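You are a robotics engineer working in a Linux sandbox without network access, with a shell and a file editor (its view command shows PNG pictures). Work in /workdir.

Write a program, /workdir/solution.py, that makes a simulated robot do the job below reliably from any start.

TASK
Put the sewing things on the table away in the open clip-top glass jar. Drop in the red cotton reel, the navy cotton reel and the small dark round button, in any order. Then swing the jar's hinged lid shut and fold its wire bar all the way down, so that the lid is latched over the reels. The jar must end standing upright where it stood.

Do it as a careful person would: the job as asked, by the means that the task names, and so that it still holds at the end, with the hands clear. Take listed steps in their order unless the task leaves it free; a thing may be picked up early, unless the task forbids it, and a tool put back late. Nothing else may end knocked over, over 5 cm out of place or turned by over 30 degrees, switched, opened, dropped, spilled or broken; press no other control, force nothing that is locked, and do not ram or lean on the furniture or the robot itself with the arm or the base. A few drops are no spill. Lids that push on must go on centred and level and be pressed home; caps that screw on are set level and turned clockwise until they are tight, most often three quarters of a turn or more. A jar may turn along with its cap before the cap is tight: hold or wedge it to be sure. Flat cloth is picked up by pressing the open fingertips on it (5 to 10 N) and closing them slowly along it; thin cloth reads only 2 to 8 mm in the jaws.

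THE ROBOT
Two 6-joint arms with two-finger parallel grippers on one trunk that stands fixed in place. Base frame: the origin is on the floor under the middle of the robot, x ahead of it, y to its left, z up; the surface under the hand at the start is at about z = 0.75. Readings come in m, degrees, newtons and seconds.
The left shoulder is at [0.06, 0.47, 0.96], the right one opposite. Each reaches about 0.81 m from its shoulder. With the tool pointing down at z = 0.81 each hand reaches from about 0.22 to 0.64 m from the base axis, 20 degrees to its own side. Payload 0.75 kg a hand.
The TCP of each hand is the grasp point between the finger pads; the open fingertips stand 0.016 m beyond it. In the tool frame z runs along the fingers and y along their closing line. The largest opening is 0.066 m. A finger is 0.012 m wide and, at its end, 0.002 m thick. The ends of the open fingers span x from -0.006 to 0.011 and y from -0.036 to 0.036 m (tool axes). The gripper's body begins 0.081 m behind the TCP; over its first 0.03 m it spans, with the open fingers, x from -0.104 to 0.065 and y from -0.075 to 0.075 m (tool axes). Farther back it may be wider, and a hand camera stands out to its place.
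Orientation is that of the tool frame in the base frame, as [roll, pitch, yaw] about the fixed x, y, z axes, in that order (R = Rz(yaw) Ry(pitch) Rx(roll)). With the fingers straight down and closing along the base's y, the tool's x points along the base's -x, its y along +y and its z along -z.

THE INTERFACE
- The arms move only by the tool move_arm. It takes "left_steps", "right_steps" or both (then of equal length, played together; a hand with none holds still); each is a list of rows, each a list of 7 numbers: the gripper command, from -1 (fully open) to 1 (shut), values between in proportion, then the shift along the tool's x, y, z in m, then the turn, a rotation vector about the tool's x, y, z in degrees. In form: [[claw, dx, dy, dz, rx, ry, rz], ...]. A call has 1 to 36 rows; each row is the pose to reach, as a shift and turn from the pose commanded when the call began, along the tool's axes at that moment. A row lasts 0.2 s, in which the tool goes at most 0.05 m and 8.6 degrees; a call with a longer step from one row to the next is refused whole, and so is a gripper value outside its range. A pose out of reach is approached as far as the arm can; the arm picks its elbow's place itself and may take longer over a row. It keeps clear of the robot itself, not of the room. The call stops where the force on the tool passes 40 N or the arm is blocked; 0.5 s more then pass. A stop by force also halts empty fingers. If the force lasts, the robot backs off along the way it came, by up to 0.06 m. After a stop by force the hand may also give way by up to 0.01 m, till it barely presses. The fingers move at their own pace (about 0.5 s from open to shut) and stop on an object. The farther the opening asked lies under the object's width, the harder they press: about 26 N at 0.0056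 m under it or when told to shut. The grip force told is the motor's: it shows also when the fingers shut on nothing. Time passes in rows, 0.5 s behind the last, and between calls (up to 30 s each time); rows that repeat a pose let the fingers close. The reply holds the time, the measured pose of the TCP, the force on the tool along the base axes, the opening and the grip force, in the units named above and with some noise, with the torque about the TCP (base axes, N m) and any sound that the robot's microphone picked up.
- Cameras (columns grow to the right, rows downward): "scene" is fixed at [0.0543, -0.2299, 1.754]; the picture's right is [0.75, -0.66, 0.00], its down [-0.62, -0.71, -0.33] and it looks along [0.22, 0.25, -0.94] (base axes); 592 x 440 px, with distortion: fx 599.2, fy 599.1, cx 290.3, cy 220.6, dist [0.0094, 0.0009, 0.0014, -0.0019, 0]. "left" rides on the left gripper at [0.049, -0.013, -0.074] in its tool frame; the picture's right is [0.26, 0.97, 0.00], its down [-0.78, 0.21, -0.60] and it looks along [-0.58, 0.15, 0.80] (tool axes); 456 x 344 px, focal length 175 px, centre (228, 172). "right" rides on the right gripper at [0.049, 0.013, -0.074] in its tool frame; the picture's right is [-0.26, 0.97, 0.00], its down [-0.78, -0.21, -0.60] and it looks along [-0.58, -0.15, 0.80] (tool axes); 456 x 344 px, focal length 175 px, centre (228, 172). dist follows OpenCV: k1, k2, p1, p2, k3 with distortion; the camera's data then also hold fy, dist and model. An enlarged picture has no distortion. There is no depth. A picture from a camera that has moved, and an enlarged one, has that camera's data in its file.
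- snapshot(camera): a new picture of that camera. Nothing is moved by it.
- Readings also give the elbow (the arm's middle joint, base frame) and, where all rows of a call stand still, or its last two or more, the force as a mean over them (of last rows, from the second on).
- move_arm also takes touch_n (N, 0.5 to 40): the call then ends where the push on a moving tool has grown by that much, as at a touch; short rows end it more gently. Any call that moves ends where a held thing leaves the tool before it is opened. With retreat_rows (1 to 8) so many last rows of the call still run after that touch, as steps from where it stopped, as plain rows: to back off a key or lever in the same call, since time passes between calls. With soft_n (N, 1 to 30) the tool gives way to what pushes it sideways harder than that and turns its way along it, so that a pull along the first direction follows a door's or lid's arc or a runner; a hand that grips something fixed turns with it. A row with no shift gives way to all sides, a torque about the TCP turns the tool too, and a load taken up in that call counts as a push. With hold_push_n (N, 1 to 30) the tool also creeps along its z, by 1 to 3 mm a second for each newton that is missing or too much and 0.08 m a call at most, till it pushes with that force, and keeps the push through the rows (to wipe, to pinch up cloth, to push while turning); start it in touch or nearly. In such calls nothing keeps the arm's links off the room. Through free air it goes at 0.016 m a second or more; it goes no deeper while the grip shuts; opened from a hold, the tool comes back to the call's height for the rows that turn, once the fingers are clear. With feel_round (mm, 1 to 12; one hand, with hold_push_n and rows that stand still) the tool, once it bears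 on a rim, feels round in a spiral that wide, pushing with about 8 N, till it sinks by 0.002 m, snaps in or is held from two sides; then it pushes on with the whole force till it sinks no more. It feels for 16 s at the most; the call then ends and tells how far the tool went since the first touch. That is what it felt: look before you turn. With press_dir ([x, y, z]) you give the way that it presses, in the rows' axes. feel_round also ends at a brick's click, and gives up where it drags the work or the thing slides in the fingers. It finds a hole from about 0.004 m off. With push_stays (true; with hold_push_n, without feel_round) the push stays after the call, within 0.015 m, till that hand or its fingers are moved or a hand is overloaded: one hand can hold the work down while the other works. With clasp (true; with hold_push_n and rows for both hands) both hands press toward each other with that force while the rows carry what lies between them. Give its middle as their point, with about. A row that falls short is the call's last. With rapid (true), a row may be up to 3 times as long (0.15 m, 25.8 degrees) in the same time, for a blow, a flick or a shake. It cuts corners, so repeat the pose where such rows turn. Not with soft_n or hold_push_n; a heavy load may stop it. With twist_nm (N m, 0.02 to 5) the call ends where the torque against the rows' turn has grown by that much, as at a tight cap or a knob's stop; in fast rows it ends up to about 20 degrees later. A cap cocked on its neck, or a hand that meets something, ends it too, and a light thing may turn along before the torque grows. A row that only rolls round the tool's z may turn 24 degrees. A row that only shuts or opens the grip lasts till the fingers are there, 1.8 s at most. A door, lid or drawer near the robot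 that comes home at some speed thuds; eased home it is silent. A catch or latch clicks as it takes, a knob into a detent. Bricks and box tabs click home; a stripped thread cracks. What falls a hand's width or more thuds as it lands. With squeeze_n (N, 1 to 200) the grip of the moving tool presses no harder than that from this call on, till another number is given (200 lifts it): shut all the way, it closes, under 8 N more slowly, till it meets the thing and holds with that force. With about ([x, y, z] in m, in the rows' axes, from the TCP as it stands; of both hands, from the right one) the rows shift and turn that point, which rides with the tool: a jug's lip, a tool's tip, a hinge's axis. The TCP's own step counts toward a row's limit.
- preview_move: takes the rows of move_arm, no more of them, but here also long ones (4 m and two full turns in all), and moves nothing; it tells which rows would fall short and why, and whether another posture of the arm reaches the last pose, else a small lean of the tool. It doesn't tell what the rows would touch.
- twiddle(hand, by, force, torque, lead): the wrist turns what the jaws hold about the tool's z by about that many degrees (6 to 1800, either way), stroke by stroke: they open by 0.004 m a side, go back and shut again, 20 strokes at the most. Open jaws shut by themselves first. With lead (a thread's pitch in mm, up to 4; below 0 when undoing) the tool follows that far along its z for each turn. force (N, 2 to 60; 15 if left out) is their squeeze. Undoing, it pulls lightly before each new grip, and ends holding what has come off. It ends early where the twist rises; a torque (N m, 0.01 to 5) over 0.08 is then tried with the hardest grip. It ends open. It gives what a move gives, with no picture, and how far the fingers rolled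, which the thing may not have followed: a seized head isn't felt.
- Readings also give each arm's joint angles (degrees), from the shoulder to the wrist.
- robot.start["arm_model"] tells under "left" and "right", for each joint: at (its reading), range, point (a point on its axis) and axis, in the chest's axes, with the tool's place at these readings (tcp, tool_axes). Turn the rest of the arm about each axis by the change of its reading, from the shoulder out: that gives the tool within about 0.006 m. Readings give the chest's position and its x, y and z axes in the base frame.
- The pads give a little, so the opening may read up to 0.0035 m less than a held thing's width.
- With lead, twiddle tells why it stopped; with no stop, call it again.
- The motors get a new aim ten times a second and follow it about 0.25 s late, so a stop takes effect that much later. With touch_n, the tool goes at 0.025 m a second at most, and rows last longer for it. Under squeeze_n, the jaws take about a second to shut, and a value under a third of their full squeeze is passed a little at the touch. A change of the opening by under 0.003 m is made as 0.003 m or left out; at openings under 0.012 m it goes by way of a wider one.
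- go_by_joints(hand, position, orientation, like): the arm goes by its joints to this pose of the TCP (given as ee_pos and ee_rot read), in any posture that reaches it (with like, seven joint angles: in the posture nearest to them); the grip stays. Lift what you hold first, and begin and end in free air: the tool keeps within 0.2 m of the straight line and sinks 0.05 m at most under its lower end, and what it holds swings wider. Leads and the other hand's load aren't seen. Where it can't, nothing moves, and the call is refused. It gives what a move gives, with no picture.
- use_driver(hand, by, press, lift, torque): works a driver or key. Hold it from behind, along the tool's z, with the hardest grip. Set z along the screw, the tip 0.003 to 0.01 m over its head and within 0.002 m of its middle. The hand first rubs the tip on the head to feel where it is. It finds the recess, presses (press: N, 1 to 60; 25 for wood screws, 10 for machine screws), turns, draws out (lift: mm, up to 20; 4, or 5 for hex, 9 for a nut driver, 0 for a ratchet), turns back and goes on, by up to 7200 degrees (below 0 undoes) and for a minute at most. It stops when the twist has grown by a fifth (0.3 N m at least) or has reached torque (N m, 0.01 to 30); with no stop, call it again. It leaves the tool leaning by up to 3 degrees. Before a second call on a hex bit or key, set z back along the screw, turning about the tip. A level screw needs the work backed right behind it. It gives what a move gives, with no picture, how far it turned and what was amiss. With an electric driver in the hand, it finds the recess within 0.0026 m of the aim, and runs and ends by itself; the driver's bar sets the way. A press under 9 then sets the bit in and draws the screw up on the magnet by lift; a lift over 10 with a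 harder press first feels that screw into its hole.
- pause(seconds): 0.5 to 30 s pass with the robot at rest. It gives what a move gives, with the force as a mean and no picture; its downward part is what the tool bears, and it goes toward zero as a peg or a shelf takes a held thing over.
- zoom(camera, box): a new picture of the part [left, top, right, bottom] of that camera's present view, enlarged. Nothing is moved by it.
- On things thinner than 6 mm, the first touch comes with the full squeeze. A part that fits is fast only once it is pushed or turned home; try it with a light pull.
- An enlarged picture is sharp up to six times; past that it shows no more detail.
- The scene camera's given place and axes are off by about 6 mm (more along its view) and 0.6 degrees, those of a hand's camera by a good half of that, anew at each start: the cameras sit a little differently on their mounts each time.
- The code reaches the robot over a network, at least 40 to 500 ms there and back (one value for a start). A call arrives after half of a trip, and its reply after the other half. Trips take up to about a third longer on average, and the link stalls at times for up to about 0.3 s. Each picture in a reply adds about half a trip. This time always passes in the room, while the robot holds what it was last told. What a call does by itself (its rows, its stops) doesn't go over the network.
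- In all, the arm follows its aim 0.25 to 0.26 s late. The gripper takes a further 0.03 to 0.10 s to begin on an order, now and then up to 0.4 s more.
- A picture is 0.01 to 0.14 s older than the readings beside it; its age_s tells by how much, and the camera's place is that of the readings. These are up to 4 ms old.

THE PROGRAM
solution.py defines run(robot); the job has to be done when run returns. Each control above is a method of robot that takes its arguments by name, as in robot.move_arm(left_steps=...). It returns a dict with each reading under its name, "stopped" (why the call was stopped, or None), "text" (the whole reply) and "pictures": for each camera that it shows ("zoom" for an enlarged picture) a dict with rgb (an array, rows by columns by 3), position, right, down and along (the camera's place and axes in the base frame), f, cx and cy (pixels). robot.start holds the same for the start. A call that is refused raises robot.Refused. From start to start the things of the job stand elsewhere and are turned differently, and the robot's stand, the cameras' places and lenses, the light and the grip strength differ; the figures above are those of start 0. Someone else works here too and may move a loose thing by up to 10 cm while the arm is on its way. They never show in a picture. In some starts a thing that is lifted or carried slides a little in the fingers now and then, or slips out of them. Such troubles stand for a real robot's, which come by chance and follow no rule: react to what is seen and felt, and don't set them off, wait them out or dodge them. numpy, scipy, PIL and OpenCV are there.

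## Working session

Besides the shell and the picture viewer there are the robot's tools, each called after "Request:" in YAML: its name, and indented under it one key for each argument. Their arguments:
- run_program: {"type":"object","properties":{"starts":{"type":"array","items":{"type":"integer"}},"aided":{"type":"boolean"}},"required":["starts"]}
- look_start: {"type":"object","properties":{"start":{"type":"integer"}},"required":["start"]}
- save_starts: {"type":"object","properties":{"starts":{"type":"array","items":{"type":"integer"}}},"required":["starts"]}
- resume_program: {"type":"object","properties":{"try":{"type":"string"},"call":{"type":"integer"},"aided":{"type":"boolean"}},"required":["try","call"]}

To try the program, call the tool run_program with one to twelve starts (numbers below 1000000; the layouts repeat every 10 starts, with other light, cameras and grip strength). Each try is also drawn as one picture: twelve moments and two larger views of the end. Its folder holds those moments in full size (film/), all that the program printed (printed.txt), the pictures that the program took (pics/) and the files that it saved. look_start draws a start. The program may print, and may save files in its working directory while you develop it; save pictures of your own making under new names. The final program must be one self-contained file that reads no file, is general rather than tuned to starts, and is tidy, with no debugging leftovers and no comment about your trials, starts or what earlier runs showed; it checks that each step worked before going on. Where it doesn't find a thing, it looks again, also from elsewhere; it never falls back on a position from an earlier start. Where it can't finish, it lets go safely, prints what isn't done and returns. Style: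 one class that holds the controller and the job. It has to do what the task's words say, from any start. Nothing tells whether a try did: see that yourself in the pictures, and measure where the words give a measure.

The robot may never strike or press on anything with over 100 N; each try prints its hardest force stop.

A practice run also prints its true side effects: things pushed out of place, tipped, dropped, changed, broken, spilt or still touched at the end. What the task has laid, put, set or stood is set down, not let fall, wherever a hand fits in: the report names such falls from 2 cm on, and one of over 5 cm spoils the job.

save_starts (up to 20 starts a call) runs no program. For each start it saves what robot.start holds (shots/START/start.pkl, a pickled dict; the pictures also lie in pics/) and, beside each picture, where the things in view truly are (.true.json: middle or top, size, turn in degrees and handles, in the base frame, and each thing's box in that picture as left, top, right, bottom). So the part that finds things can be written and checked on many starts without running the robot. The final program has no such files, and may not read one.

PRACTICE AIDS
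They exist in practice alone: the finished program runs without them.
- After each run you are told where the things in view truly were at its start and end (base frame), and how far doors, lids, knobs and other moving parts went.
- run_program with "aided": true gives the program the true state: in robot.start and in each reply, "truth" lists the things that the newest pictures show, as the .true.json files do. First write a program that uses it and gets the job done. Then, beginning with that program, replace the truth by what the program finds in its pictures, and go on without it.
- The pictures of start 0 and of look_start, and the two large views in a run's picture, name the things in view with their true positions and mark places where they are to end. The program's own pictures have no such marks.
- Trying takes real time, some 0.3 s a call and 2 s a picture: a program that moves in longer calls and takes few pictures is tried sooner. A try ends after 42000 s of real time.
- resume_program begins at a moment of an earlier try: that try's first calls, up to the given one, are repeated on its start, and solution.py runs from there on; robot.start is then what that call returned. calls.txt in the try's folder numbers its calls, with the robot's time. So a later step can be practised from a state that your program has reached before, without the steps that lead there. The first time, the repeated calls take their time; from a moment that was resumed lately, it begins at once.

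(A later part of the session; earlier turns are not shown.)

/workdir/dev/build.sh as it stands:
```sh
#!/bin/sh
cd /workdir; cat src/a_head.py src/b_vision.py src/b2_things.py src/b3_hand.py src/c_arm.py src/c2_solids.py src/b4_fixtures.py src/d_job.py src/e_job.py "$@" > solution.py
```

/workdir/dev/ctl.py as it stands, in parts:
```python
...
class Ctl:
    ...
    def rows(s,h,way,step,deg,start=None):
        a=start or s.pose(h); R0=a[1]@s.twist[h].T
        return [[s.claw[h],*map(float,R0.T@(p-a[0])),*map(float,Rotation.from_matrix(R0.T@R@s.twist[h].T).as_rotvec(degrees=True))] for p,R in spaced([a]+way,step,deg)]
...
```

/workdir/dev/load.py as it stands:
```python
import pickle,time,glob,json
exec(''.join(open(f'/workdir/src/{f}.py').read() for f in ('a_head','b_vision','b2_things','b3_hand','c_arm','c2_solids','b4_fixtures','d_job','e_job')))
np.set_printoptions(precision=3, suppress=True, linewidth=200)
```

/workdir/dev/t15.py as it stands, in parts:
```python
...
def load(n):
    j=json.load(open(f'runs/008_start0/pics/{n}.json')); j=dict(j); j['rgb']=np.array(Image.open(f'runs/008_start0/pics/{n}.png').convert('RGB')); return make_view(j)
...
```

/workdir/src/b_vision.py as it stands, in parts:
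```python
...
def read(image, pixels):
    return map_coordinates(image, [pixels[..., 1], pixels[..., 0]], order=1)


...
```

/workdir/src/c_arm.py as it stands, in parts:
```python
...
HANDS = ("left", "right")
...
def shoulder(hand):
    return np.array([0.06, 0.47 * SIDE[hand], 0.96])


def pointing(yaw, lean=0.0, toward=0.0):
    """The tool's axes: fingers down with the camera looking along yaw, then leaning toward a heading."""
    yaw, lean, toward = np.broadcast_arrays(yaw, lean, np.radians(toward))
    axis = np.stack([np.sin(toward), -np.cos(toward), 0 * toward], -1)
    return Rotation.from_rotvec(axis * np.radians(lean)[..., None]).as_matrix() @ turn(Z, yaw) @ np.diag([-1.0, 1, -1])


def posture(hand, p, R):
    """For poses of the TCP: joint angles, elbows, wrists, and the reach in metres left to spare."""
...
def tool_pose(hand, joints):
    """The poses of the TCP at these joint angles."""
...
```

```bash
cd /workdir; for s in 0 1 2 9; do echo "##### $s"; grep -E "=====|!!!|THINGS|spot|FAILED|fit_jar|heard" runs/010_start$s/log.txt | sed -E 's/red\[.*coa\[[^]]*\][^ ]*//; s/array//g' | cut -c1-200; done
```

```text
##### 0
===== survey #0
   fit_jar [  0.2858  -0.0261  -0.0051 130.9   ] d [-0.5 -0.4  1.7 -0.1] support 0.59
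THINGS [('reel', ([0.4115, 0.0309]), 0.78), ('reel', ([ 0.4192, -0.2774]), 0.76), ('button', ([ 0.3625, -0.227 ]), 0.72)]
===== pick #13 right
   spot button (([ 0.3634, -0.2269,  0.7525]), ([ 1. ,  0.2, -0. ]), 0.54)
   spot button (([ 0.3632, -0.2273,  0.7525]), ([-0.2, -0.5,  0. ]), 0.56)
   spot button (([ 0.3629, -0.2275,  0.7525]), ([-0.4, -0.1,  0. ]), 0.4)
===== drop #40 right
   fit_jar [  0.2836  -0.0273   0.0011 130.4251] d [-0.8 -0.   1.1 -0.5] support 0.33
   fit_jar [  0.284   -0.0266   0.0007 129.7652] d [-0.4  0.7  0.7 -1.1] support 0.31
#54 grip right 0.0324 -> 0.0327 0.0 lid 115.0 bar 110.0 jar [0.277,-0.022,0.82]|-229.0 0  ['heard: thud']
   fit_jar [  0.2844  -0.0272  -0.0001 130.8851] d [-0.   0.  -0.1 -0. ] support 0.59
THINGS [('reel', ([0.4115, 0.0309]), 0.78), ('reel', ([ 0.4192, -0.2774]), 0.76)]
===== pick #68 right
   spot reel (([ 0.4194, -0.2771,  0.767 ]), ([0.2, 0.3, 0. ]), 0.49)
   spot reel (([ 0.4196, -0.2771,  0.767 ]), ([0.1, 0. , 0. ]), 0.38)
   spot reel (([ 0.4194, -0.277 ,  0.767 ]), ([-0.2,  0.1,  0. ]), 0.43)
===== drop #91 right
   fit_jar [  0.2835  -0.0273   0.0013 130.4243] d [-0.9 -0.1  1.4 -0.5] support 0.30
   fit_jar [  0.2838  -0.0269   0.0005 130.0002] d [-0.6  0.4  0.6 -0.9] support 0.26
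#106 grip right 0.0328 -> 0.0327 0.1 lid 115.0 bar 110.0 jar [0.277,-0.022,0.82]|-229.0 0  ['heard: thud']
   fit_jar [  0.2844  -0.0272  -0.0001 130.878 ] d [-0. -0.  0. -0.] support 0.59
THINGS [('reel', ([0.4115, 0.0309]), 0.78)]
===== pick #120 left
   spot reel (([0.4117, 0.0307, 0.767 ]), ([ 0.2, -0.1,  0. ]), 0.52)
   spot reel None
!!!!! pick the reel isn't where it was seen
   fit_jar [  0.2844  -0.0273  -0.0001 130.8817] d [-0. -0.  0.  0.] support 0.59
THINGS [('reel', ([0.3468, 0.0376]), 0.39)]
===== pick #137 left
   spot reel (([0.347 , 0.0373, 0.767 ]), ([ 0.3, -0.3,  0. ]), 0.54)
   spot reel (([0.3472, 0.0373, 0.767 ]), ([ 0.1, -0. ,  0. ]), 0.48)
   spot reel (([0.3469, 0.0373, 0.767 ]), ([-0.2, -0. ,  0. ]), 0.45)
===== drop #163 left
   fit_jar [  0.2838  -0.0261   0.0005 129.6993] d [-0.5  1.1  0.5 -1.2] support 0.31
   fit_jar [  0.2859  -0.0275  -0.0001 129.9817] d [ 1.5 -0.2 -0.1 -0.9] support 0.29
#177 grip left 0.0328 -> 0.0327 0.2 lid 115.0 bar 110.0 jar [0.277,-0.022,0.82]|-229.0 0  ['heard: thud']
   fit_jar [  0.2844  -0.0272  -0.     130.8847] d [0. 0. 0. 0.] support 0.59
===== shut_lid #189
   fit_jar [  0.2964  -0.0335  -0.0034 130.2748] d [12.1 -6.2 -3.4 -0.6] support 0.27
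   fit_jar [  0.2848  -0.0257  -0.0028 130.1067] d [ 0.4  1.6 -2.7 -0.8] support 0.56
===== fold_bar #225
   fit_jar [  0.2843  -0.0278  -0.0007 131.3434] d [-0.5 -2.1  2.1  1.2] support 0.41
#248 t374 mv l1 [0.249  0.0335 0.8547] err [ 0.6 -0.3 -0.5] 0.2 F [-6.6, 10.6, 4.9] gap 0.0 lid -0.0 bar 0.2 jar [0.277,-0.022,0.82]|-229.0 0  ['heard: click']
   fit_jar [  0.2843  -0.0258  -0.0018 131.4134] d [-0.4 -0.1  0.9  1.3] support 0.50
##### 1
===== survey #0
   fit_jar [  0.3659   0.0094  -0.0149 306.2386] d [ 0.3 -1.3  5.2 -0.1] support 0.52
THINGS [('reel', ([ 0.446 , -0.1155]), 0.77), ('reel', ([0.4556, 0.1404]), 0.77), ('button', ([ 0.2636, -0.1618]), 0.52)]
===== pick #13 right
   spot button None
!!!!! pick the button isn't where it was seen
   fit_jar [  0.3663   0.007    0.     306.2092] d [-0. -0.  0. -0.] support 0.53
THINGS [('reel', ([0.4556, 0.1404]), 0.77), ('reel', ([ 0.446 , -0.1155]), 0.77), ('button', ([ 0.2636, -0.1618]), 0.52)]
===== pick #23 right
   spot button (([ 0.2609, -0.1612,  0.7525]), ([-2.8,  0.6,  0. ]), 0.18)
   spot button (([ 0.2603, -0.1616,  0.7525]), ([-0.5, -0.4,  0. ]), 0.26)
   spot button (([ 0.2606, -0.1616,  0.7525]), ([0.3, 0.1, 0. ]), 0.28)
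===== drop #49 right
   fit_jar [  0.3666   0.0059   0.0024 305.6252] d [ 0.3 -1.   2.4 -0.6] support 0.36
   fit_jar [  0.3668   0.0064   0.0017 305.702 ] d [ 0.5 -0.6  1.7 -0.5] support 0.25
#63 grip right 0.0324 -> 0.0324 0.0 lid 115.0 bar 110.0 jar [0.362,0.001,0.82]|-54.0 0  ['heard: thud']
   fit_jar [  0.3663   0.007   -0.0001 306.2075] d [-0.   0.  -0.1 -0. ] support 0.53
THINGS [('reel', ([ 0.446 , -0.1155]), 0.77), ('reel', ([0.4556, 0.1404]), 0.77)]
===== pick #75 right
   spot reel (([ 0.4463, -0.1159,  0.767 ]), ([ 0.3, -0.4,  0. ]), 0.52)
   spot reel (([ 0.4462, -0.1162,  0.767 ]), ([-0.2, -0.4,  0. ]), 0.34)
   spot reel (([ 0.4464, -0.1159,  0.767 ]), ([0.2, 0.3, 0. ]), 0.27)
===== drop #99 right
   fit_jar [  0.3663   0.0065   0.0024 305.4953] d [ 0.  -0.5  2.4 -0.7] support 0.42
   fit_jar [  0.3669   0.0069   0.0026 306.2724] d [ 0.7 -0.1  2.6  0.1] support 0.28
#114 grip right 0.0326 -> 0.0328 0.0 lid 115.0 bar 110.0 jar [0.362,0.001,0.82]|-54.0 0  ['heard: thud']
   fit_jar [  0.3662   0.007   -0.     306.2014] d [-0. -0.  0. -0.] support 0.53
THINGS [('reel', ([0.4556, 0.1404]), 0.77)]
===== pick #126 left
   spot reel (([0.4559, 0.1407, 0.767 ]), ([0.3, 0.2, 0. ]), 0.58)
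   spot reel (([0.4562, 0.1404, 0.767 ]), ([ 0.3, -0.2,  0. ]), 0.55)
   spot reel (([0.4561, 0.14  , 0.767 ]), ([-0.1, -0.4,  0. ]), 0.49)
===== drop #151 left
   fit_jar [  0.3665   0.0071   0.0005 306.327 ] d [0.2 0.1 0.6 0.1] support 0.24
   fit_jar [  0.367    0.0074  -0.0006 306.054 ] d [ 0.8  0.4 -0.6 -0.1] support 0.16
   fit_jar [  0.3663   0.007    0.0001 306.2146] d [ 0.  -0.   0.1  0. ] support 0.53
===== shut_lid #177
   fit_jar [  0.3661   0.0112   0.0042 305.9056] d [-0.2  4.2  4.1 -0.3] support 0.51
   fit_jar [  0.367    0.0066  -0.0051 305.7163] d [ 0.7 -0.4 -5.2 -0.5] support 0.58
===== fold_bar #213
   fit_jar [  0.3664   0.0078  -0.0012 306.6584] d [-0.6  1.2  3.9  0.9] support 0.41
#240 t277 mv r1 [ 0.41   -0.0484  0.8561] err [-0.1 -1.  -1.2] 0.2 F [-14.1, -11.7, 2.3] gap 0.0 lid -0.0 bar 0.2 jar [0.362,0.0,0.82]|-53.0 0  ['heard: click']
   fit_jar [  0.3671   0.0057  -0.0063 308.2386] d [ 0.1 -0.9 -1.2  2.5] support 0.51
##### 2
===== survey #0
   fit_jar [ 0.403  -0.0348  0.0069 36.2756] d [ 0.6  0.2 -5.7  0.2] support 0.52
THINGS [('reel', ([0.3684, 0.0788]), 0.71), ('reel', ([ 0.2284, -0.1637]), 0.67), ('button', ([ 0.4033, -0.1578]), 0.53)]
===== pick #13 right
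   spot button (([ 0.4045, -0.1573,  0.7525]), ([1.2, 0.6, 0. ]), 0.61)
   spot button (([ 0.4041, -0.1575,  0.7525]), ([-0.4, -0.3,  0. ]), 0.61)
   spot button (([ 0.404 , -0.1571,  0.7525]), ([-0.1,  0.4,  0. ]), 0.54)
===== drop #39 right
   fit_jar [ 0.4042 -0.0336 -0.0026 35.7651] d [ 0.1  0.5 -2.6 -0.5] support 0.29
   fit_jar [ 0.4038 -0.0327  0.0001 36.143 ] d [-0.3  1.4  0.1 -0.1] support 0.21
#52 grip right 0.0326 -> 0.0324 0.0 lid 115.0 bar 110.0 jar [0.41,-0.04,0.82]|36.0 0  ['heard: thud']
   fit_jar [ 0.404  -0.0341  0.001  36.2008] d [-0.1  0.   1.  -0.1] support 0.53
THINGS [('reel', ([0.3684, 0.0788]), 0.71), ('reel', ([ 0.2284, -0.1637]), 0.66)]
===== pick #64 left
   spot reel (([0.373 , 0.0779, 0.767 ]), ([ 4.6, -0.9,  0. ]), 0.53)
   spot reel None
!!!!! pick the reel isn't where it was seen
   fit_jar [ 0.4039 -0.0341  0.0011 36.2056] d [-0. -0.  0.  0.] support 0.53
THINGS [('reel', ([ 0.2284, -0.1637]), 0.66), ('reel', ([0.4621, 0.0527]), 0.42)]
===== pick #79 right
   spot reel (([ 0.2284, -0.1631,  0.767 ]), ([0. , 0.6, 0. ]), 0.4)
   spot reel (([ 0.2286, -0.1634,  0.767 ]), ([ 0.1, -0.3,  0. ]), 0.34)
   spot reel (([ 0.229 , -0.1632,  0.767 ]), ([0.4, 0.1, 0. ]), 0.25)
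===== drop #102 right
   fit_jar [ 0.4051 -0.0313 -0.0002 35.11  ] d [ 1.2  2.8 -1.3 -1.1] support 0.29
   fit_jar [ 0.4053 -0.0311  0.0003 35.1275] d [ 1.4  3.  -0.8 -1.1] support 0.23
#117 grip right 0.0326 -> 0.0328 0.1 lid 115.0 bar 110.0 jar [0.41,-0.04,0.82]|36.0 0  ['heard: thud']
   fit_jar [ 0.4039 -0.0341  0.001  36.2008] d [ 0.  0. -0. -0.] support 0.53
THINGS [('reel', ([0.4621, 0.0527]), 0.42)]
===== shut_lid #131
   fit_jar [ 0.4035 -0.0353 -0.0001 36.2542] d [-0.5 -1.2 -1.1  0.1] support 0.35
   fit_jar [ 0.4052 -0.0328 -0.0091 35.9095] d [  1.3   1.3 -10.1  -0.3] support 0.60
===== fold_bar #165
   fit_jar [ 0.4018 -0.0343 -0.0041 35.6358] d [-3.4 -1.5  5.  -0.3] support 0.38
#191 t242 mv l1 [0.4521 0.015  0.8521] err [-0.1  0.9 -1.2] 0.1 F [3.8, -2.1, 5.9] gap 0.0 lid -0.0 bar 0.2 jar [0.41,-0.039,0.82]|36.0 0  ['heard: click']
   fit_jar [ 0.4052 -0.0323 -0.0086 35.5738] d [-0.   0.5  0.5 -0.3] support 0.48
##### 9
===== survey #0
   fit_jar [  0.4159  -0.0087   0.0122 188.9708] d [ 0.2  0.6 -4.4 -0.1] support 0.61
THINGS [('reel', ([0.3379, 0.1111]), 0.74), ('reel', ([ 0.5113, -0.0877]), 0.7), ('button', ([ 0.4678, -0.1568]), 0.61)]
===== pick #13 right
   spot button (([ 0.4672, -0.1572,  0.7525]), ([-0.6, -0.4,  0. ]), 0.48)
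   spot button (([ 0.4669, -0.1575,  0.7525]), ([-0.3, -0.3,  0. ]), 0.46)
   spot button None
!!!!! pick the button isn't where it was seen
   fit_jar [  0.416   -0.0077  -0.0001 188.9773] d [ 0.  -0.  -0.1  0. ] support 0.60
THINGS [('reel', ([0.3379, 0.1111]), 0.75), ('reel', ([ 0.5113, -0.0877]), 0.71), ('button', ([ 0.5216, -0.1479]), 0.57)]
===== pick #36 left
   spot reel (([0.3378, 0.1117, 0.767 ]), ([-0.1,  0.6,  0. ]), 0.41)
   spot reel (([0.3374, 0.1114, 0.767 ]), ([-0.3, -0.3,  0. ]), 0.36)
   spot reel (([0.3374, 0.1113, 0.767 ]), ([-0. , -0.1,  0. ]), 0.32)
===== drop #57 left
   fit_jar [  0.4169  -0.0079  -0.0008 189.069 ] d [ 0.9 -0.2 -0.7  0.1] support 0.27
   fit_jar [  0.4167  -0.0079   0.0012 188.5089] d [ 0.7 -0.2  1.2 -0.5] support 0.26
#71 grip left 0.0326 -> 0.0326 0.0 lid 115.0 bar 110.0 jar [0.407,-0.004,0.82]|-171.0 0  ['heard: thud']
   fit_jar [  0.416   -0.0077   0.0001 188.9795] d [-0.  -0.   0.2  0. ] support 0.60
THINGS [('reel', ([ 0.5113, -0.0877]), 0.71), ('button', ([ 0.5216, -0.1479]), 0.57)]
===== pick #85 right
   spot button (([ 0.5206, -0.1479,  0.7525]), ([-1. , -0.1,  0. ]), 0.22)
   spot button (([ 0.5205, -0.148 ,  0.7525]), ([-0.1, -0. ,  0. ]), 0.45)
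   spot button (([ 0.5207, -0.1482,  0.7525]), ([ 0.2, -0.2,  0. ]), 0.24)
===== drop #116 right
   fit_jar [  0.4178  -0.0052  -0.0016 187.8683] d [ 1.8  2.5 -1.7 -1.1] support 0.28
   fit_jar [  0.4176  -0.0059  -0.0011 188.1963] d [ 1.7  1.8 -1.2 -0.8] support 0.21
   fit_jar [  0.416   -0.0077   0.     188.9783] d [ 0.   0.  -0.1 -0. ] support 0.60
THINGS [('reel', ([ 0.5113, -0.0877]), 0.71)]
===== pick #142 right
   spot reel (([ 0.5125, -0.0882,  0.767 ]), ([ 1.2, -0.6,  0. ]), 0.57)
   spot reel (([ 0.5126, -0.0884,  0.767 ]), ([ 0.1, -0.2,  0. ]), 0.51)
   spot reel (([ 0.5124, -0.088 ,  0.767 ]), ([-0.2,  0.4,  0. ]), 0.48)
===== drop #165 right
   fit_jar [  0.4161  -0.007   -0.0001 187.9804] d [ 0.1  0.7 -0.1 -1. ] support 0.26
   fit_jar [  0.4174  -0.0066  -0.0008 188.1858] d [ 1.4  1.1 -0.8 -0.8] support 0.20
#177 grip right 0.0327 -> 0.0328 0.1 lid 115.0 bar 110.0 jar [0.407,-0.004,0.82]|-171.0 0  ['heard: thud']
   fit_jar [  0.416   -0.0077   0.0002 188.9753] d [-0.  -0.   0.2 -0. ] support 0.61
===== shut_lid #189
   fit_jar [  0.4282   0.0027  -0.0022 189.3195] d [12.3 10.4 -2.4  0.3] support 0.11
#216 t256 mv l1 [0.4075 0.0061 0.9182] err [ 0.  -0.1  0.8] 0.1 F [-1.1, 0.2, 5.5] gap 0.0 lid -0.0 bar 109.9 jar [0.407,-0.004,0.82]|-171.0 0  ['heard: thud']
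   fit_jar [  0.4155  -0.0074  -0.0081 188.8418] d [-0.4  0.4 -8.3 -0.1] support 0.56
===== fold_bar #226
   fit_jar [  0.4224  -0.0045  -0.0026 189.6692] d [6.8 2.8 5.5 0.8] support 0.39
#248 t294 mv r1 [ 0.3447 -0.0105  0.8534] err [ 0.   0.8 -0.5] 0.2 F [-6.1, -21.6, 3.0] gap 0.0 lid -0.0 bar 0.2 jar [0.406,-0.005,0.82]|-172.0 0  ['heard: click']
   fit_jar [  0.4141  -0.0085  -0.0033 188.1017] d [-1.4 -1.1  4.8 -0.7] support 0.48
```

View /workdir/runs/010_start9/film.png

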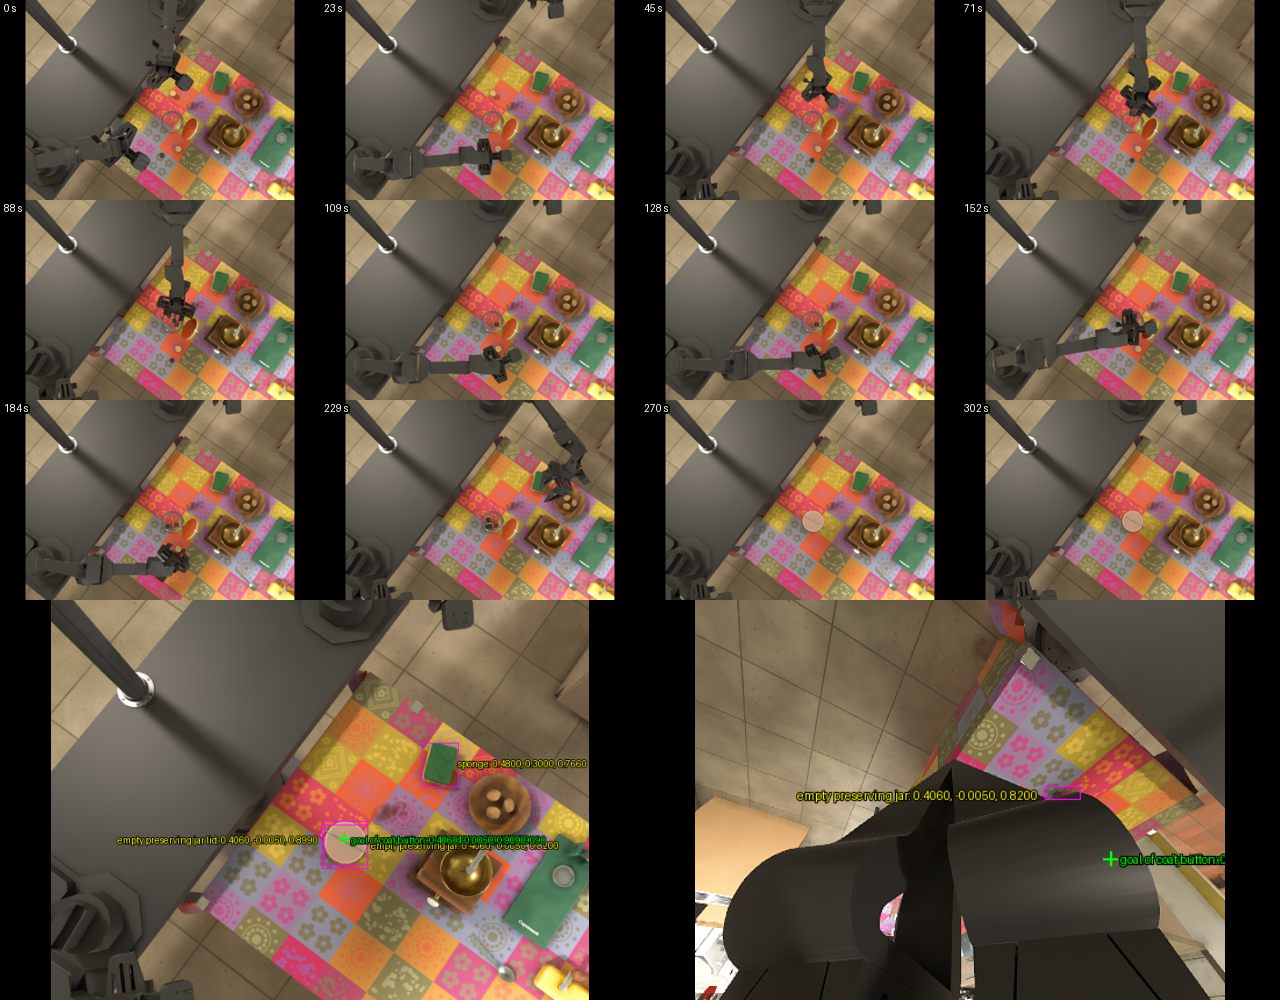

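```bash
cd /workdir
cat > dev/t16.py <<'E'
exec(open('/workdir/dev/load.py').read())
import sys
import matplotlib; matplotlib.use('Agg')
E
python3 dev/t16.py; cat > dev/t16.py <<'E'
exec(open('/workdir/dev/load.py').read())
import sys
def rd(st,h): return np.array(st[h+'_ee_pos']), Rotation.from_euler('xyz',st[h+'_ee_rot'],degrees=True).as_matrix()
def jac(h,q):
    p,R=tool_pose(h,q); ps,Rs=tool_pose(h,q+0.01*np.eye(6))
    return np.c_[(ps-p),Rotation.from_matrix(Rs@R.T).as_rotvec()].T/np.radians(.01)
def series(run):
    d=pickle.load(open(f'runs/{run}/views.pkl','rb')); out={}
    for h in HANDS:
        p,R=rd(d['start'],h); R=pointing(0.); rows=[]
        for a,rep in d['raw']:
            if h+'_steps' not in a: continue
            r=np.array(a[h+'_steps'][-1]); p=p+R@r[1:4]; R=R@Rotation.from_rotvec(r[4:],degrees=True).as_matrix()
            qc=posture(h,p,R)[0]; q=posture(h,*rd(rep,h))[0]
            tau=jac(h,q).T@np.r_[rep[h+'_ft_force'],rep[h+'_torque']]
            rows.append(np.r_[qc,q,tau,len(a[h+'_steps']),np.delete(rep[h+'_joint angles'],2)])
        out[h]=np.array(rows)
    return out
if __name__=='__main__':
  for run in sys.argv[1:]:
    S=series(run)
    for h in HANDS:
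        A=S[h]; e=A[:,:6]-A[:,6:12]; tau=A[:,12:18]; dq=np.diff(A[:,6:12],axis=0); de=np.diff(e,axis=0); dt=np.diff(tau,axis=0)
        small=abs(dq).max(1)<5
        K=[(dt[small,j]@de[small,j])/(de[small,j]@de[small,j]) for j in range(6)]
        print(run,h,len(A),'K Nm/deg',np.array(K),'resid deg',np.array([np.std(dt[small,j]/K[j]-de[small,j]) for j in range(6)]))
        for sg in (1,-1):
            print('   dir',sg,'tau',np.array([np.median(tau[1:][sg*dq[:,j]>.4,j]) for j in range(6)]),'sd',np.array([np.std(tau[1:][sg*dq[:,j]>.4,j]) for j in range(6)]),'e',np.array([np.median(e[1:][sg*dq[:,j]>.4,j]) for j in range(6)]))
  A=S['right']; np.set_printoptions(precision=2)
  for r0,r in list(zip(A,A[1:]))[:60]: print('dq',r[6:12]-r0[6:12],'e',r[:6]-r[6:12],'tau',r[12:18])
E
python3 dev/t16.py 010_start1 010_start2 010_start9 010_start0
```

```text
010_start1 left 75 K Nm/deg [-0.127 -1.069 -4.774  0.018  0.756  0.002] resid deg [ 3.893  1.628  0.433 10.329  1.97  16.414]
   dir 1 tau [-0.185  0.765 -2.196  0.159  0.615  0.003] sd [0.145 1.784 0.763 0.363 2.215 0.03 ] e [-0.23   0.627  0.588  0.403 -0.624  0.188]
   dir -1 tau [-0.329  2.629  4.492  0.068 -0.22  -0.004] sd [0.467 1.536 2.154 0.237 1.568 0.029] e [-0.302 -1.71  -0.217  0.057 -1.088 -0.021]
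010_start1 right 117 K Nm/deg [-0.666 -2.136 -4.207 -0.073 -0.581 -0.046] resid deg [0.969 0.725 0.561 4.156 2.561 0.939]
   dir 1 tau [-0.047 -1.953 -2.342 -0.097 -0.31  -0.027] sd [0.741 1.779 0.862 0.326 1.575 0.033] e [ 0.175  0.485  0.362  0.112 -0.352  0.133]
   dir -1 tau [0.342 2.773 2.691 0.012 0.012 0.024] sd [0.406 1.793 1.611 0.162 1.478 0.031] e [-0.037 -1.64  -0.32  -0.144 -0.85  -0.099]
010_start2 left 37 K Nm/deg [-2.687 -4.467 -3.104 -0.079  1.193  0.008] resid deg [0.339 0.323 0.826 4.931 1.179 7.011]
   dir 1 tau [-0.679  0.524 -3.085 -0.296 -2.178  0.038] sd [1.003 1.799 1.345 0.462 2.94  0.039] e [-0.007  0.543  0.475  0.105 -0.863  0.328]
   dir -1 tau [-0.061 -0.279  4.837  0.064  0.261  0.058] sd [0.744 0.165 0.538 0.501 1.618 0.048] e [-0.36  -1.46  -0.571 -0.377 -0.863  0.165]
010_start2 right 115 K Nm/deg [-0.969 -2.083 -3.116 -0.018  0.296 -0.041] resid deg [ 0.612  0.851  0.797 13.568  5.04   1.134]
   dir 1 tau [-0.458 -1.84  -1.938  0.116 -0.389 -0.014] sd [0.653 1.795 1.41  0.307 2.253 0.038] e [ 0.185  0.515  0.494  0.123 -0.356  0.343]
   dir -1 tau [-0.132  3.165  4.261  0.033 -0.012  0.03 ] sd [0.67  1.625 1.91  0.291 1.201 0.031] e [-0.186 -1.709 -0.26  -0.221 -0.824  0.031]
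010_start9 left 74 K Nm/deg [ 1.118 -1.881 -3.314  0.232 -0.7    0.008] resid deg [0.97  0.73  0.609 1.51  2.121 6.141]
   dir 1 tau [-0.189 -2.499 -3.139 -0.02  -0.379  0.016] sd [0.249 1.626 1.475 0.373 1.507 0.042] e [-0.299  0.526  0.658  0.277 -0.489  0.747]
   dir -1 tau [ 3.746  1.88   3.078 -0.485 -0.645  0.004] sd [2.721 1.717 1.148 0.474 2.709 0.044] e [-0.218 -1.79  -0.161 -0.626 -0.959 -0.304]
010_start9 right 124 K Nm/deg [ 0.832 -1.535 -5.985 -0.804 -0.362 -0.026] resid deg [1.169 1.42  0.482 0.475 6.179 2.009]
   dir 1 tau [-0.114  0.498 -3.418  0.064  0.38  -0.009] sd [1.303 2.575 1.731 0.478 2.793 0.038] e [ 0.14   0.373  0.438  0.3   -0.211  0.254]
   dir -1 tau [-0.25   4.216  5.37   0.162 -0.071  0.003] sd [1.358 2.601 1.721 0.491 2.679 0.036] e [-0.116 -2.206 -0.462 -0.13  -0.799  0.026]
010_start0 left 79 K Nm/deg [-2.497 -1.678 -5.874  0.066 -1.347  0.013] resid deg [0.301 0.889 0.39  4.44  1.168 4.422]
   dir 1 tau [-0.173 -1.926 -2.752 -0.147 -0.636  0.068] sd [0.526 1.561 0.792 0.336 1.63  0.064] e [-0.054  1.147  0.226  0.155 -0.405  1.89 ]
   dir -1 tau [ 0.09   2.198  2.864 -0.21  -0.093  0.032] sd [0.639 1.56  1.502 0.448 1.793 0.062] e [-0.192 -1.527 -0.486 -1.828 -0.919 -0.042]
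010_start0 right 121 K Nm/deg [-0.402 -2.012 -5.652 -0.229  0.658 -0.031] resid deg [1.525 0.837 0.335 1.126 2.231 1.511]
   dir 1 tau [ 0.101 -2.643 -2.828  0.036 -0.073 -0.04 ] sd [0.734 1.714 0.936 0.258 1.809 0.034] e [ 0.088  0.428  0.689  0.18  -0.305 -0.086]
   dir -1 tau [ 0.233  3.889  2.894  0.039 -0.427  0.012] sd [0.158 1.857 1.518 0.206 1.309 0.023] e [ 0.057 -1.93  -0.197 -0.086 -0.746 -0.226]
dq [ 34.76  37.57   3.42   0.64 -41.71  27.54] e [ 0.02  0.52  0.74  0.37 -1.03 -0.4 ] tau [-0.35 -2.2  -1.95 -0.17 -0.08 -0.01]
dq [ 0.1   1.11  0.11  1.16 -0.78 -1.09] e [-0.15  0.65  0.53  0.29 -0.66 -0.31] tau [ 0.19 -2.72 -2.46  0.05 -0.21 -0.03]
dq [-0.06  1.18  0.34  0.19 -1.18 -0.01] e [-0.13  0.62  0.59 -0.1  -0.8  -0.  ] tau [-0.01 -2.47 -2.45 -0.01 -0.33 -0.07]
dq [-0.05  1.1   0.46 -0.38 -1.44  0.34] e [-0.1   0.65  0.56 -0.34 -0.8   0.28] tau [ 0.23 -3.09 -2.86  0.17 -0.37 -0.01]
dq [-0.03  1.09  0.49 -0.52 -1.48  0.66] e [-0.1   0.8   0.35 -0.27 -0.59  0.21] tau [ 0.01 -2.82 -2.75  0.16 -0.41  0.05]
dq [-0.01  1.57  0.13 -0.63 -0.79  0.79] e [-0.13  0.61  0.27  0.21 -0.86 -0.32] tau [-0.1  -1.42 -0.21 -0.09  0.67 -0.02]
dq [ 0.01 -0.02  0.01  0.6  -0.2  -0.38] e [-0.17  0.42  0.2   0.11 -0.92 -0.49] tau [ 0.5  -1.13 -0.01  0.11  0.73 -0.04]
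dq [-0.01  0.07 -0.05 -0.24 -0.15 -0.16] e [-0.19  0.16  0.19  0.24 -0.84 -0.48] tau [-0.1  -0.42  0.47  0.03  0.6   0.03]
dq [-0.01 -0.02  0.06  0.16 -0.12 -0.11] e [-0.18  0.18  0.12  0.08 -0.72 -0.37] tau [ 0.25 -0.7   0.17  0.01  0.56 -0.04]
dq [-0.06  0.76 -0.06  0.03 -1.2  -0.2 ] e [-0.14  0.61  0.48  0.04 -1.02 -0.13] tau [ 0.56 -1.84 -0.9   0.14  0.37 -0.04]
dq [-0.05  1.49  0.72  0.08 -2.31  0.15] e [-0.05  0.79  0.35 -0.1  -0.51 -0.01] tau [-0.03 -2.43 -2.42 -0.06 -0.41 -0.04]
dq [ 0.03  1.49  0.09 -0.07 -0.79  0.07] e [-0.01  0.68  0.37 -0.19 -0.69  0.09] tau [ 0.22 -2.03 -1.73  0.25 -0.12  0.1 ]
dq [-0.04  1.36  0.12  0.04 -1.48 -0.09] e [ 0.05  0.65  0.42 -0.29 -0.84  0.26] tau [-0.23 -2.33 -1.63  0.04  0.    0.09]
dq [ 0.01  1.24  0.33 -0.44 -1.95  0.4 ] e [ 0.14  0.71  0.28 -0.   -0.64  0.11] tau [-0.7  -2.56 -2.56 -0.1  -0.5   0.06]
dq [ 0.06  0.05  0.05  0.   -0.1   0.06] e [ 0.08  0.88  0.23 -0.   -0.77  0.05] tau [-0.22 -4.2  -3.3   0.22 -0.37  0.05]
dq [-0.02  0.   -0.   -0.    0.   -0.02] e [ 0.1   1.1   0.24  0.   -0.99  0.06] tau [-0.17 -6.04 -3.61  0.22  0.05 -0.01]
dq [0. 0. 0. 0. 0. 0.] e [ 0.1   1.32  0.24  0.01 -1.21  0.05] tau [-0.76 -6.46 -3.72  0.07  0.14 -0.04]
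dq [ 0.17  0.01 -0.04  0.    0.04  0.07] e [-0.07  1.31  0.28  0.01 -1.24 -0.01] tau [ 0.48 -4.84 -1.17  0.16  1.01  0.06]
dq [ 0.01 -0.01  0.02  0.   -0.01  0.01] e [-0.08  0.74  0.26 -0.   -0.65 -0.01] tau [ 0.49 -2.4   0.9   0.02  1.03 -0.04]
dq [-0.    0.01  0.03  0.01  0.88  0.01] e [-0.09 -0.41  0.18 -0.03 -0.34  0.01] tau [ 0.24  0.3   0.5   0.16 -0.08  0.05]
dq [ 0.04 -0.39 -0.01 -0.23  1.09  0.12] e [-0.13 -1.73  0.06  0.16 -0.51 -0.09] tau [ 0.03  2.75  0.25  0.08 -1.01  0.03]
dq [-0.04 -4.12 -0.05  0.03  3.88 -0.02] e [-0.13 -1.66 -0.31  0.21 -0.41 -0.06] tau [0.22 4.31 3.44 0.11 0.35 0.01]
dq [ 0.03 -3.58 -1.42 -0.01  4.39  0.38] e [-0.18 -1.69 -0.28  0.36 -0.51 -0.38] tau [0.18 3.69 2.8  0.15 0.09 0.05]
dq [-0.08 -3.42 -1.3   0.38  3.99 -0.46] e [-0.19 -1.62 -0.49  0.21 -0.21 -0.21] tau [ 0.05  3.9   3.2  -0.02  0.21 -0.02]
dq [-0.04 -8.31 -8.9  -0.04 17.13  0.09] e [-0.21 -1.71 -0.52  0.06 -0.02  0.07] tau [-0.09  3.54  2.49  0.08 -0.31  0.02]
dq [ 24.09   2.94 -29.36  -1.29  23.19  89.69] e [ 0.07  0.13 -0.38  0.14 -0.08  0.35] tau [-0.34  2.34  6.17 -0.18  3.48 -0.04]
dq [-0.02 17.13 -5.1   0.67 -9.52  0.29] e [-0.24  0.05  0.06  0.5  -1.21 -0.36] tau [ 0.25  2.93  7.22 -0.05  5.07 -0.02]
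dq [-0.21  0.14  1.42  0.25 -2.63 -0.74] e [-0.18  0.2   0.6   0.41 -0.57 -0.08] tau [ 0.7  -2.92 -3.06  0.21 -0.96  0.01]
dq [-0.1   0.42  2.35  0.15 -1.19 -0.16] e [-0.17  0.23  0.7   0.33 -0.75 -0.1 ] tau [ 0.32 -3.21 -2.86  0.07 -0.56  0.02]
dq [-0.04  0.41  1.94  0.01 -2.35 -0.08] e [-0.28  0.3   0.59  0.4  -0.48 -0.52] tau [-0.04 -3.08 -3.11 -0.07 -0.81 -0.  ]
dq [-0.3   0.55  1.62  0.37 -1.56 -0.91] e [-0.24  0.32  0.44  0.26 -0.52 -0.52] tau [ 0.13 -2.95 -2.04  0.15 -0.01  0.01]
dq [ 0.01  0.43  0.74 -0.07 -1.29  0.1 ] e [-0.25  0.31  0.54  0.3  -0.52 -0.61] tau [-0.04 -2.56 -2.71  0.09 -0.74  0.05]
dq [-0.02  0.39  0.85  0.01 -1.24 -0.04] e [-0.24  0.32  0.6   0.31 -0.55 -0.66] tau [-0.13 -3.82 -3.28  0.05 -0.61  0.03]
dq [-0.01  0.5   0.71  0.01 -1.21 -0.04] e [-0.21  0.3   0.7   0.28 -0.63 -0.66] tau [-0.52 -3.38 -2.75 -0.12 -0.38  0.05]
dq [-0.04  0.47  0.97 -0.02 -1.35 -0.07] e [-0.15  0.3   0.53  0.25 -0.61 -0.57] tau [ 0.09 -3.04 -2.87  0.11 -0.63 -0.01]
dq [-0.03  0.04  0.03  0.1  -0.05 -0.06] e [-0.12  0.26  0.5   0.15 -0.56 -0.52] tau [-0.19 -1.23 -2.1  -0.17 -0.86 -0.01]
dq [ 0.02 -0.03 -0.25 -0.03  1.62  0.03] e [-0.13 -0.53 -0.53  0.14 -0.11 -0.47] tau [0.14 3.13 5.4  0.13 2.64 0.03]
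dq [ 0.02  0.04 -3.04 -0.22  2.96  0.04] e [-0.16 -2.05  0.02  0.33 -0.48 -0.4 ] tau [ 0.17  3.99  3.57  0.13  0.75 -0.01]
dq [-0.02 -1.82 -0.89  0.04  1.7  -0.07] e [-0.16 -2.38 -0.12  0.44 -0.36 -0.19] tau [ 0.03  4.44  2.86 -0.11 -0.07 -0.02]
dq [-0.02 -0.65 -2.16  0.07  2.51  0.32] e [-0.12 -2.53  0.07  0.45 -0.48 -0.23] tau [-0.44  4.56  2.82 -0.37 -0.17 -0.08]
dq [ 0.03 -0.73 -1.52 -0.03  1.93  0.08] e [-0.09 -2.35 -0.18  0.45 -0.22 -0.27] tau [-0.23  4.18  2.95 -0.26  0.15 -0.03]
dq [-0.   -0.2  -2.22  0.17  2.56 -0.06] e [-0.04 -2.22 -0.39  0.27 -0.11 -0.18] tau [ 0.61  4.09  2.56  0.1  -0.19 -0.02]
dq [  0.02 -11.4   -0.52   0.16  -2.57   0.03] e [-0.17 -2.36  0.47  0.19 -1.34 -0.35] tau [ 0.03  2.63  0.45 -0.08 -0.69 -0.02]
dq [-47.67 -32.31  32.79   0.54   9.53 -95.51] e [-0.08 -1.27  0.84 -0.24 -0.39 -0.17] tau [ 0.22 -0.23 -5.14  0.19 -3.56  0.01]
dq [ -9.39  -7.7    7.32  -3.08   4.44 -21.52] e [-0.05 -1.38  1.1  -0.38 -0.38 -0.23] tau [ 0.26 -0.36 -4.73  0.15 -2.98  0.01]
dq [-0.26 -0.34  0.46  0.08  0.07 -0.34] e [ 0.21 -1.04  0.64 -0.46 -0.46  0.12] tau [-0.21 -0.27 -0.69 -0.14 -0.19 -0.  ]
dq [ 23.22  47.83 -12.43  -0.49 -26.48  38.85] e [ 0.28  0.55 -0.49 -0.17 -0.91  0.43] tau [-0.13  1.19  5.93 -0.14  3.95 -0.1 ]
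dq [ 0.31  1.23 -1.22  0.5  -0.29  0.25] e [ 0.25  0.5  -0.36 -0.04 -0.96  0.23] tau [-0.61  1.3   5.86 -0.34  3.92 -0.02]
dq [ 0.15  0.62 -0.16  0.39 -1.64  0.03] e [ 0.06  0.46  0.57 -0.01 -0.73  0.02] tau [ 0.06 -2.63 -2.73 -0.12 -0.45 -0.02]
dq [-0.02  0.5   1.65  0.47 -1.23 -0.28] e [-0.16  0.51  0.61 -0.02 -0.72 -0.1 ] tau [ 0.27 -2.41 -2.09  0.02 -0.24  0.01]
dq [-0.12  0.61  0.92  0.08 -1.43 -0.15] e [-0.29  0.57  0.48  0.31 -0.7  -0.28] tau [ 0.28 -2.89 -2.78  0.05 -0.39  0.  ]
dq [-0.29  0.81  0.36  1.07 -1.01 -0.52] e [-0.17  0.46  0.66  0.02 -1.06 -0.19] tau [ 0.51 -2.95 -2.68  0.16 -0.29  0.  ]
dq [-0.03  0.64  0.81  0.15 -1.74 -0.03] e [-0.06  0.41  0.66  0.03 -1.07 -0.31] tau [-0.22 -2.75 -2.82 -0.14 -0.52 -0.04]
dq [ 0.02  0.79  0.73  0.03 -1.72 -0.03] e [-0.04  0.5   0.62 -0.01 -0.94 -0.3 ] tau [-0.21 -2.83 -2.77 -0.13 -0.46  0.02]
dq [ 0.03  0.86  0.9  -0.09 -1.77  0.04] e [-0.    0.61  0.34  0.02 -0.62 -0.34] tau [ 0.15 -3.03 -2.83 -0.03 -0.43 -0.04]
dq [-0.03  1.16  0.18  0.09 -1.04 -0.19] e [ 0.1   0.48  0.49 -0.04 -0.83 -0.22] tau [-0.27 -2.64 -1.64  0.01  0.24  0.05]
dq [ 0.06  0.87  0.4   0.02 -1.37 -0.07] e [ 0.09  0.54  0.71 -0.08 -1.1  -0.06] tau [-0.3  -2.61 -2.22  0.01 -0.17  0.08]
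dq [-0.01  1.    1.01  0.07 -2.32  0.01] e [ 0.14  0.55  0.5  -0.21 -0.67  0.18] tau [ 0.   -3.14 -2.84 -0.05 -0.43 -0.01]
dq [ 0.01  0.09  0.06 -0.   -0.05  0.01] e [ 0.12  0.45  0.44 -0.21 -0.62  0.17] tau [-0.34 -3.45 -2.38 -0.09 -0.23  0.03]
dq [ 0.04 -0.   -0.01 -0.02  0.42  0.07] e [ 0.08 -0.05  0.43 -0.2  -0.5   0.11] tau [-0.54 -0.8   0.24 -0.29  0.19 -0.03]Traceback (most recent call last):
  File "/workdir/dev/t16.py", line 3, in <module>
    import matplotlib; matplotlib.use('Agg')
    ^^^^^^^^^^^^^^^^^
ModuleNotFoundError: No module named 'matplotlib'
```

```bash
cd /workdir; cat > dev/t17.py <<'E'
import sys; a=sys.argv; __name__='x'
exec(open('/workdir/dev/t16.py').read())
for run in a[1:]:
    S=series(run)
    for h in HANDS:
        A=S[h]; e=A[:,:6]-A[:,6:12]; dq=np.diff(A[:,6:12],axis=0); e=e[1:]; q=A[1:,6:12]; n=A[1:,18]
        out=[]
        for j in range(6):
            m=(abs(dq[:,j])>.25)&(abs(dq).max(1)<8)
            reach=np.array([np.linalg.norm((posture(h,*tool_pose(h,x))[2]-shoulder(h))[:2]) for x in q])
            Xm=np.c_[np.ones(m.sum()),np.sign(dq[m,j]),(reach[m]-.5)/.1]
            if j==1: Xm=np.c_[Xm,Xm[:,1]*Xm[:,2]]
            c=np.linalg.lstsq(Xm,e[m,j],rcond=None)[0]; r=e[m,j]-Xm@c
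            out.append(f"q{j+1} c{c[0]:.2f} b{c[1]:.2f}"+(f" (c'{c[2]:.2f} b'{c[3]:.2f})" if j==1 else '')+f" r{r.std():.2f}")
        print(run,h[0],' | '.join(out))
for s in range(20):
    st=pickle.load(open(f'shots/{s}/start.pkl','rb'))
    if s<10: print(s,st['chest position'],st['chest axes'],[np.round(st['arm_model'][h]['joints'][1]['point'] if 'joints' in st['arm_model'][h] else 0,3) for h in HANDS], st['left_ee_pos'],st['right_ee_pos'])
E
python3 dev/t17.py 010_start0 010_start1 010_start2 010_start9
```

```text
010_start0 l q1 c0.00 b0.20 r0.08 | q2 c-0.56 b1.32 (c'-0.48 b'0.13) r0.17 | q3 c-0.20 b0.43 r0.24 | q4 c-0.15 b0.10 r0.23 | q5 c-0.52 b0.21 r0.35 | q6 c0.12 b0.10 r0.25
010_start0 r q1 c-0.02 b0.17 r0.08 | q2 c-1.07 b1.26 (c'-0.58 b'0.08) r0.13 | q3 c0.29 b0.45 r0.20 | q4 c0.23 b0.04 r0.16 | q5 c-0.51 b0.20 r0.18 | q6 c-0.24 b0.12 r0.17
010_start1 l q1 c-0.05 b0.14 r0.09 | q2 c-0.61 b1.17 (c'-0.28 b'0.11) r0.23 | q3 c0.17 b0.42 r0.35 | q4 c0.08 b0.03 r0.17 | q5 c-0.76 b0.23 r0.29 | q6 c0.10 b0.14 r0.20
010_start1 r q1 c-0.00 b0.15 r0.08 | q2 c-0.69 b1.15 (c'-0.46 b'0.11) r0.19 | q3 c0.05 b0.24 r0.32 | q4 c0.03 b0.06 r0.16 | q5 c-0.57 b0.23 r0.27 | q6 c-0.09 b0.05 r0.21
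010_start2 l q1 c-0.12 b0.25 r0.06 | q2 c0.35 b0.35 (c'-0.75 b'-0.75) r0.17 | q3 c-0.34 b0.40 r0.29 | q4 c-0.24 b0.09 r0.26 | q5 c-0.66 b0.21 r0.17 | q6 c0.17 b0.12 r0.38
010_start2 r q1 c-0.06 b0.15 r0.16 | q2 c-0.91 b1.26 (c'-0.40 b'0.07) r0.20 | q3 c0.14 b0.38 r0.36 | q4 c0.04 b0.12 r0.22 | q5 c-0.60 b0.23 r0.27 | q6 c0.18 b0.11 r0.25
010_start9 l q1 c-0.10 b0.10 r0.11 | q2 c-0.76 b1.25 (c'-0.63 b'0.11) r0.15 | q3 c0.14 b0.42 r0.30 | q4 c-0.19 b0.41 r0.34 | q5 c-0.64 b0.23 r0.29 | q6 c0.31 b0.48 r0.45
010_start9 r q1 c0.03 b0.14 r0.12 | q2 c-0.83 b1.23 (c'-0.35 b'0.25) r0.16 | q3 c-0.07 b0.45 r0.27 | q4 c0.02 b0.11 r0.26 | q5 c-0.50 b0.26 r0.26 | q6 c0.14 b0.15 r0.27
0 [0.0, 0.0, 0.9599] [[1.0, 0.0, 0.0], [0.0, 1.0, 0.0], [0.0, 0.0, 1.0]] [np.int64(0), np.int64(0)] [0.2773, 0.0862, 1.0984] [0.3357, -0.2502, 1.1001]
1 [0.0, 0.0002, 0.96] [[1.0, 0.0, 0.0], [0.0, 1.0, 0.0], [0.0, 0.0, 1.0]] [np.int64(0), np.int64(0)] [0.2774, 0.0854, 1.0753] [0.2656, -0.1169, 1.0761]
2 [0.0002, -0.0001, 0.9599] [[1.0, 0.0, 0.0], [0.0, 1.0, 0.0], [0.0, 0.0, 1.0]] [np.int64(0), np.int64(0)] [0.2765, 0.0882, 1.0755] [0.3024, -0.1844, 1.077]
3 [0.0001, -0.0002, 0.9599] [[1.0, 0.0, 0.0], [0.0, 1.0, 0.0], [0.0, 0.0, 1.0]] [np.int64(0), np.int64(0)] [0.2617, 0.1258, 1.076] [0.3084, -0.1741, 1.1283]
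4 [0.0, -0.0, 0.96] [[1.0, 0.0, 0.0], [0.0, 1.0, 0.0], [0.0, 0.0, 1.0]] [np.int64(0), np.int64(0)] [0.2796, 0.0769, 1.0759] [0.2584, -0.132, 1.128]
5 [-0.0002, 0.0002, 0.96] [[1.0, 0.0, 0.0], [0.0, 1.0, 0.0], [0.0, 0.0, 1.0]] [np.int64(0), np.int64(0)] [0.3296, 0.2582, 1.1095] [0.2839, -0.0588, 1.0752]
6 [-0.0, 0.0001, 0.96] [[1.0, 0.0, 0.0], [0.0, 1.0, 0.0], [0.0, 0.0, 1.0]] [np.int64(0), np.int64(0)] [0.3989, 0.4228, 1.1121] [0.396, -0.4702, 1.037]
7 [-0.0001, 0.0001, 0.96] [[1.0, 0.0, 0.0], [0.0, 1.0, 0.0], [0.0, 0.0, 1.0]] [np.int64(0), np.int64(0)] [0.3093, 0.3236, 1.1567] [0.3956, -0.4701, 1.0366]
8 [-0.0001, -0.0001, 0.96] [[1.0, -0.0002, 0.0], [0.0002, 1.0, 0.0], [0.0, 0.0, 1.0]] [np.int64(0), np.int64(0)] [0.269, 0.1102, 1.0763] [0.278, -0.0818, 1.0755]
9 [-0.0004, 0.0001, 0.96] [[1.0, 0.0, 0.0], [0.0, 1.0, 0.0], [0.0, 0.0, 1.0]] [np.int64(0), np.int64(0)] [0.2737, 0.096, 1.0757] [0.3031, -0.1837, 1.1131]
```

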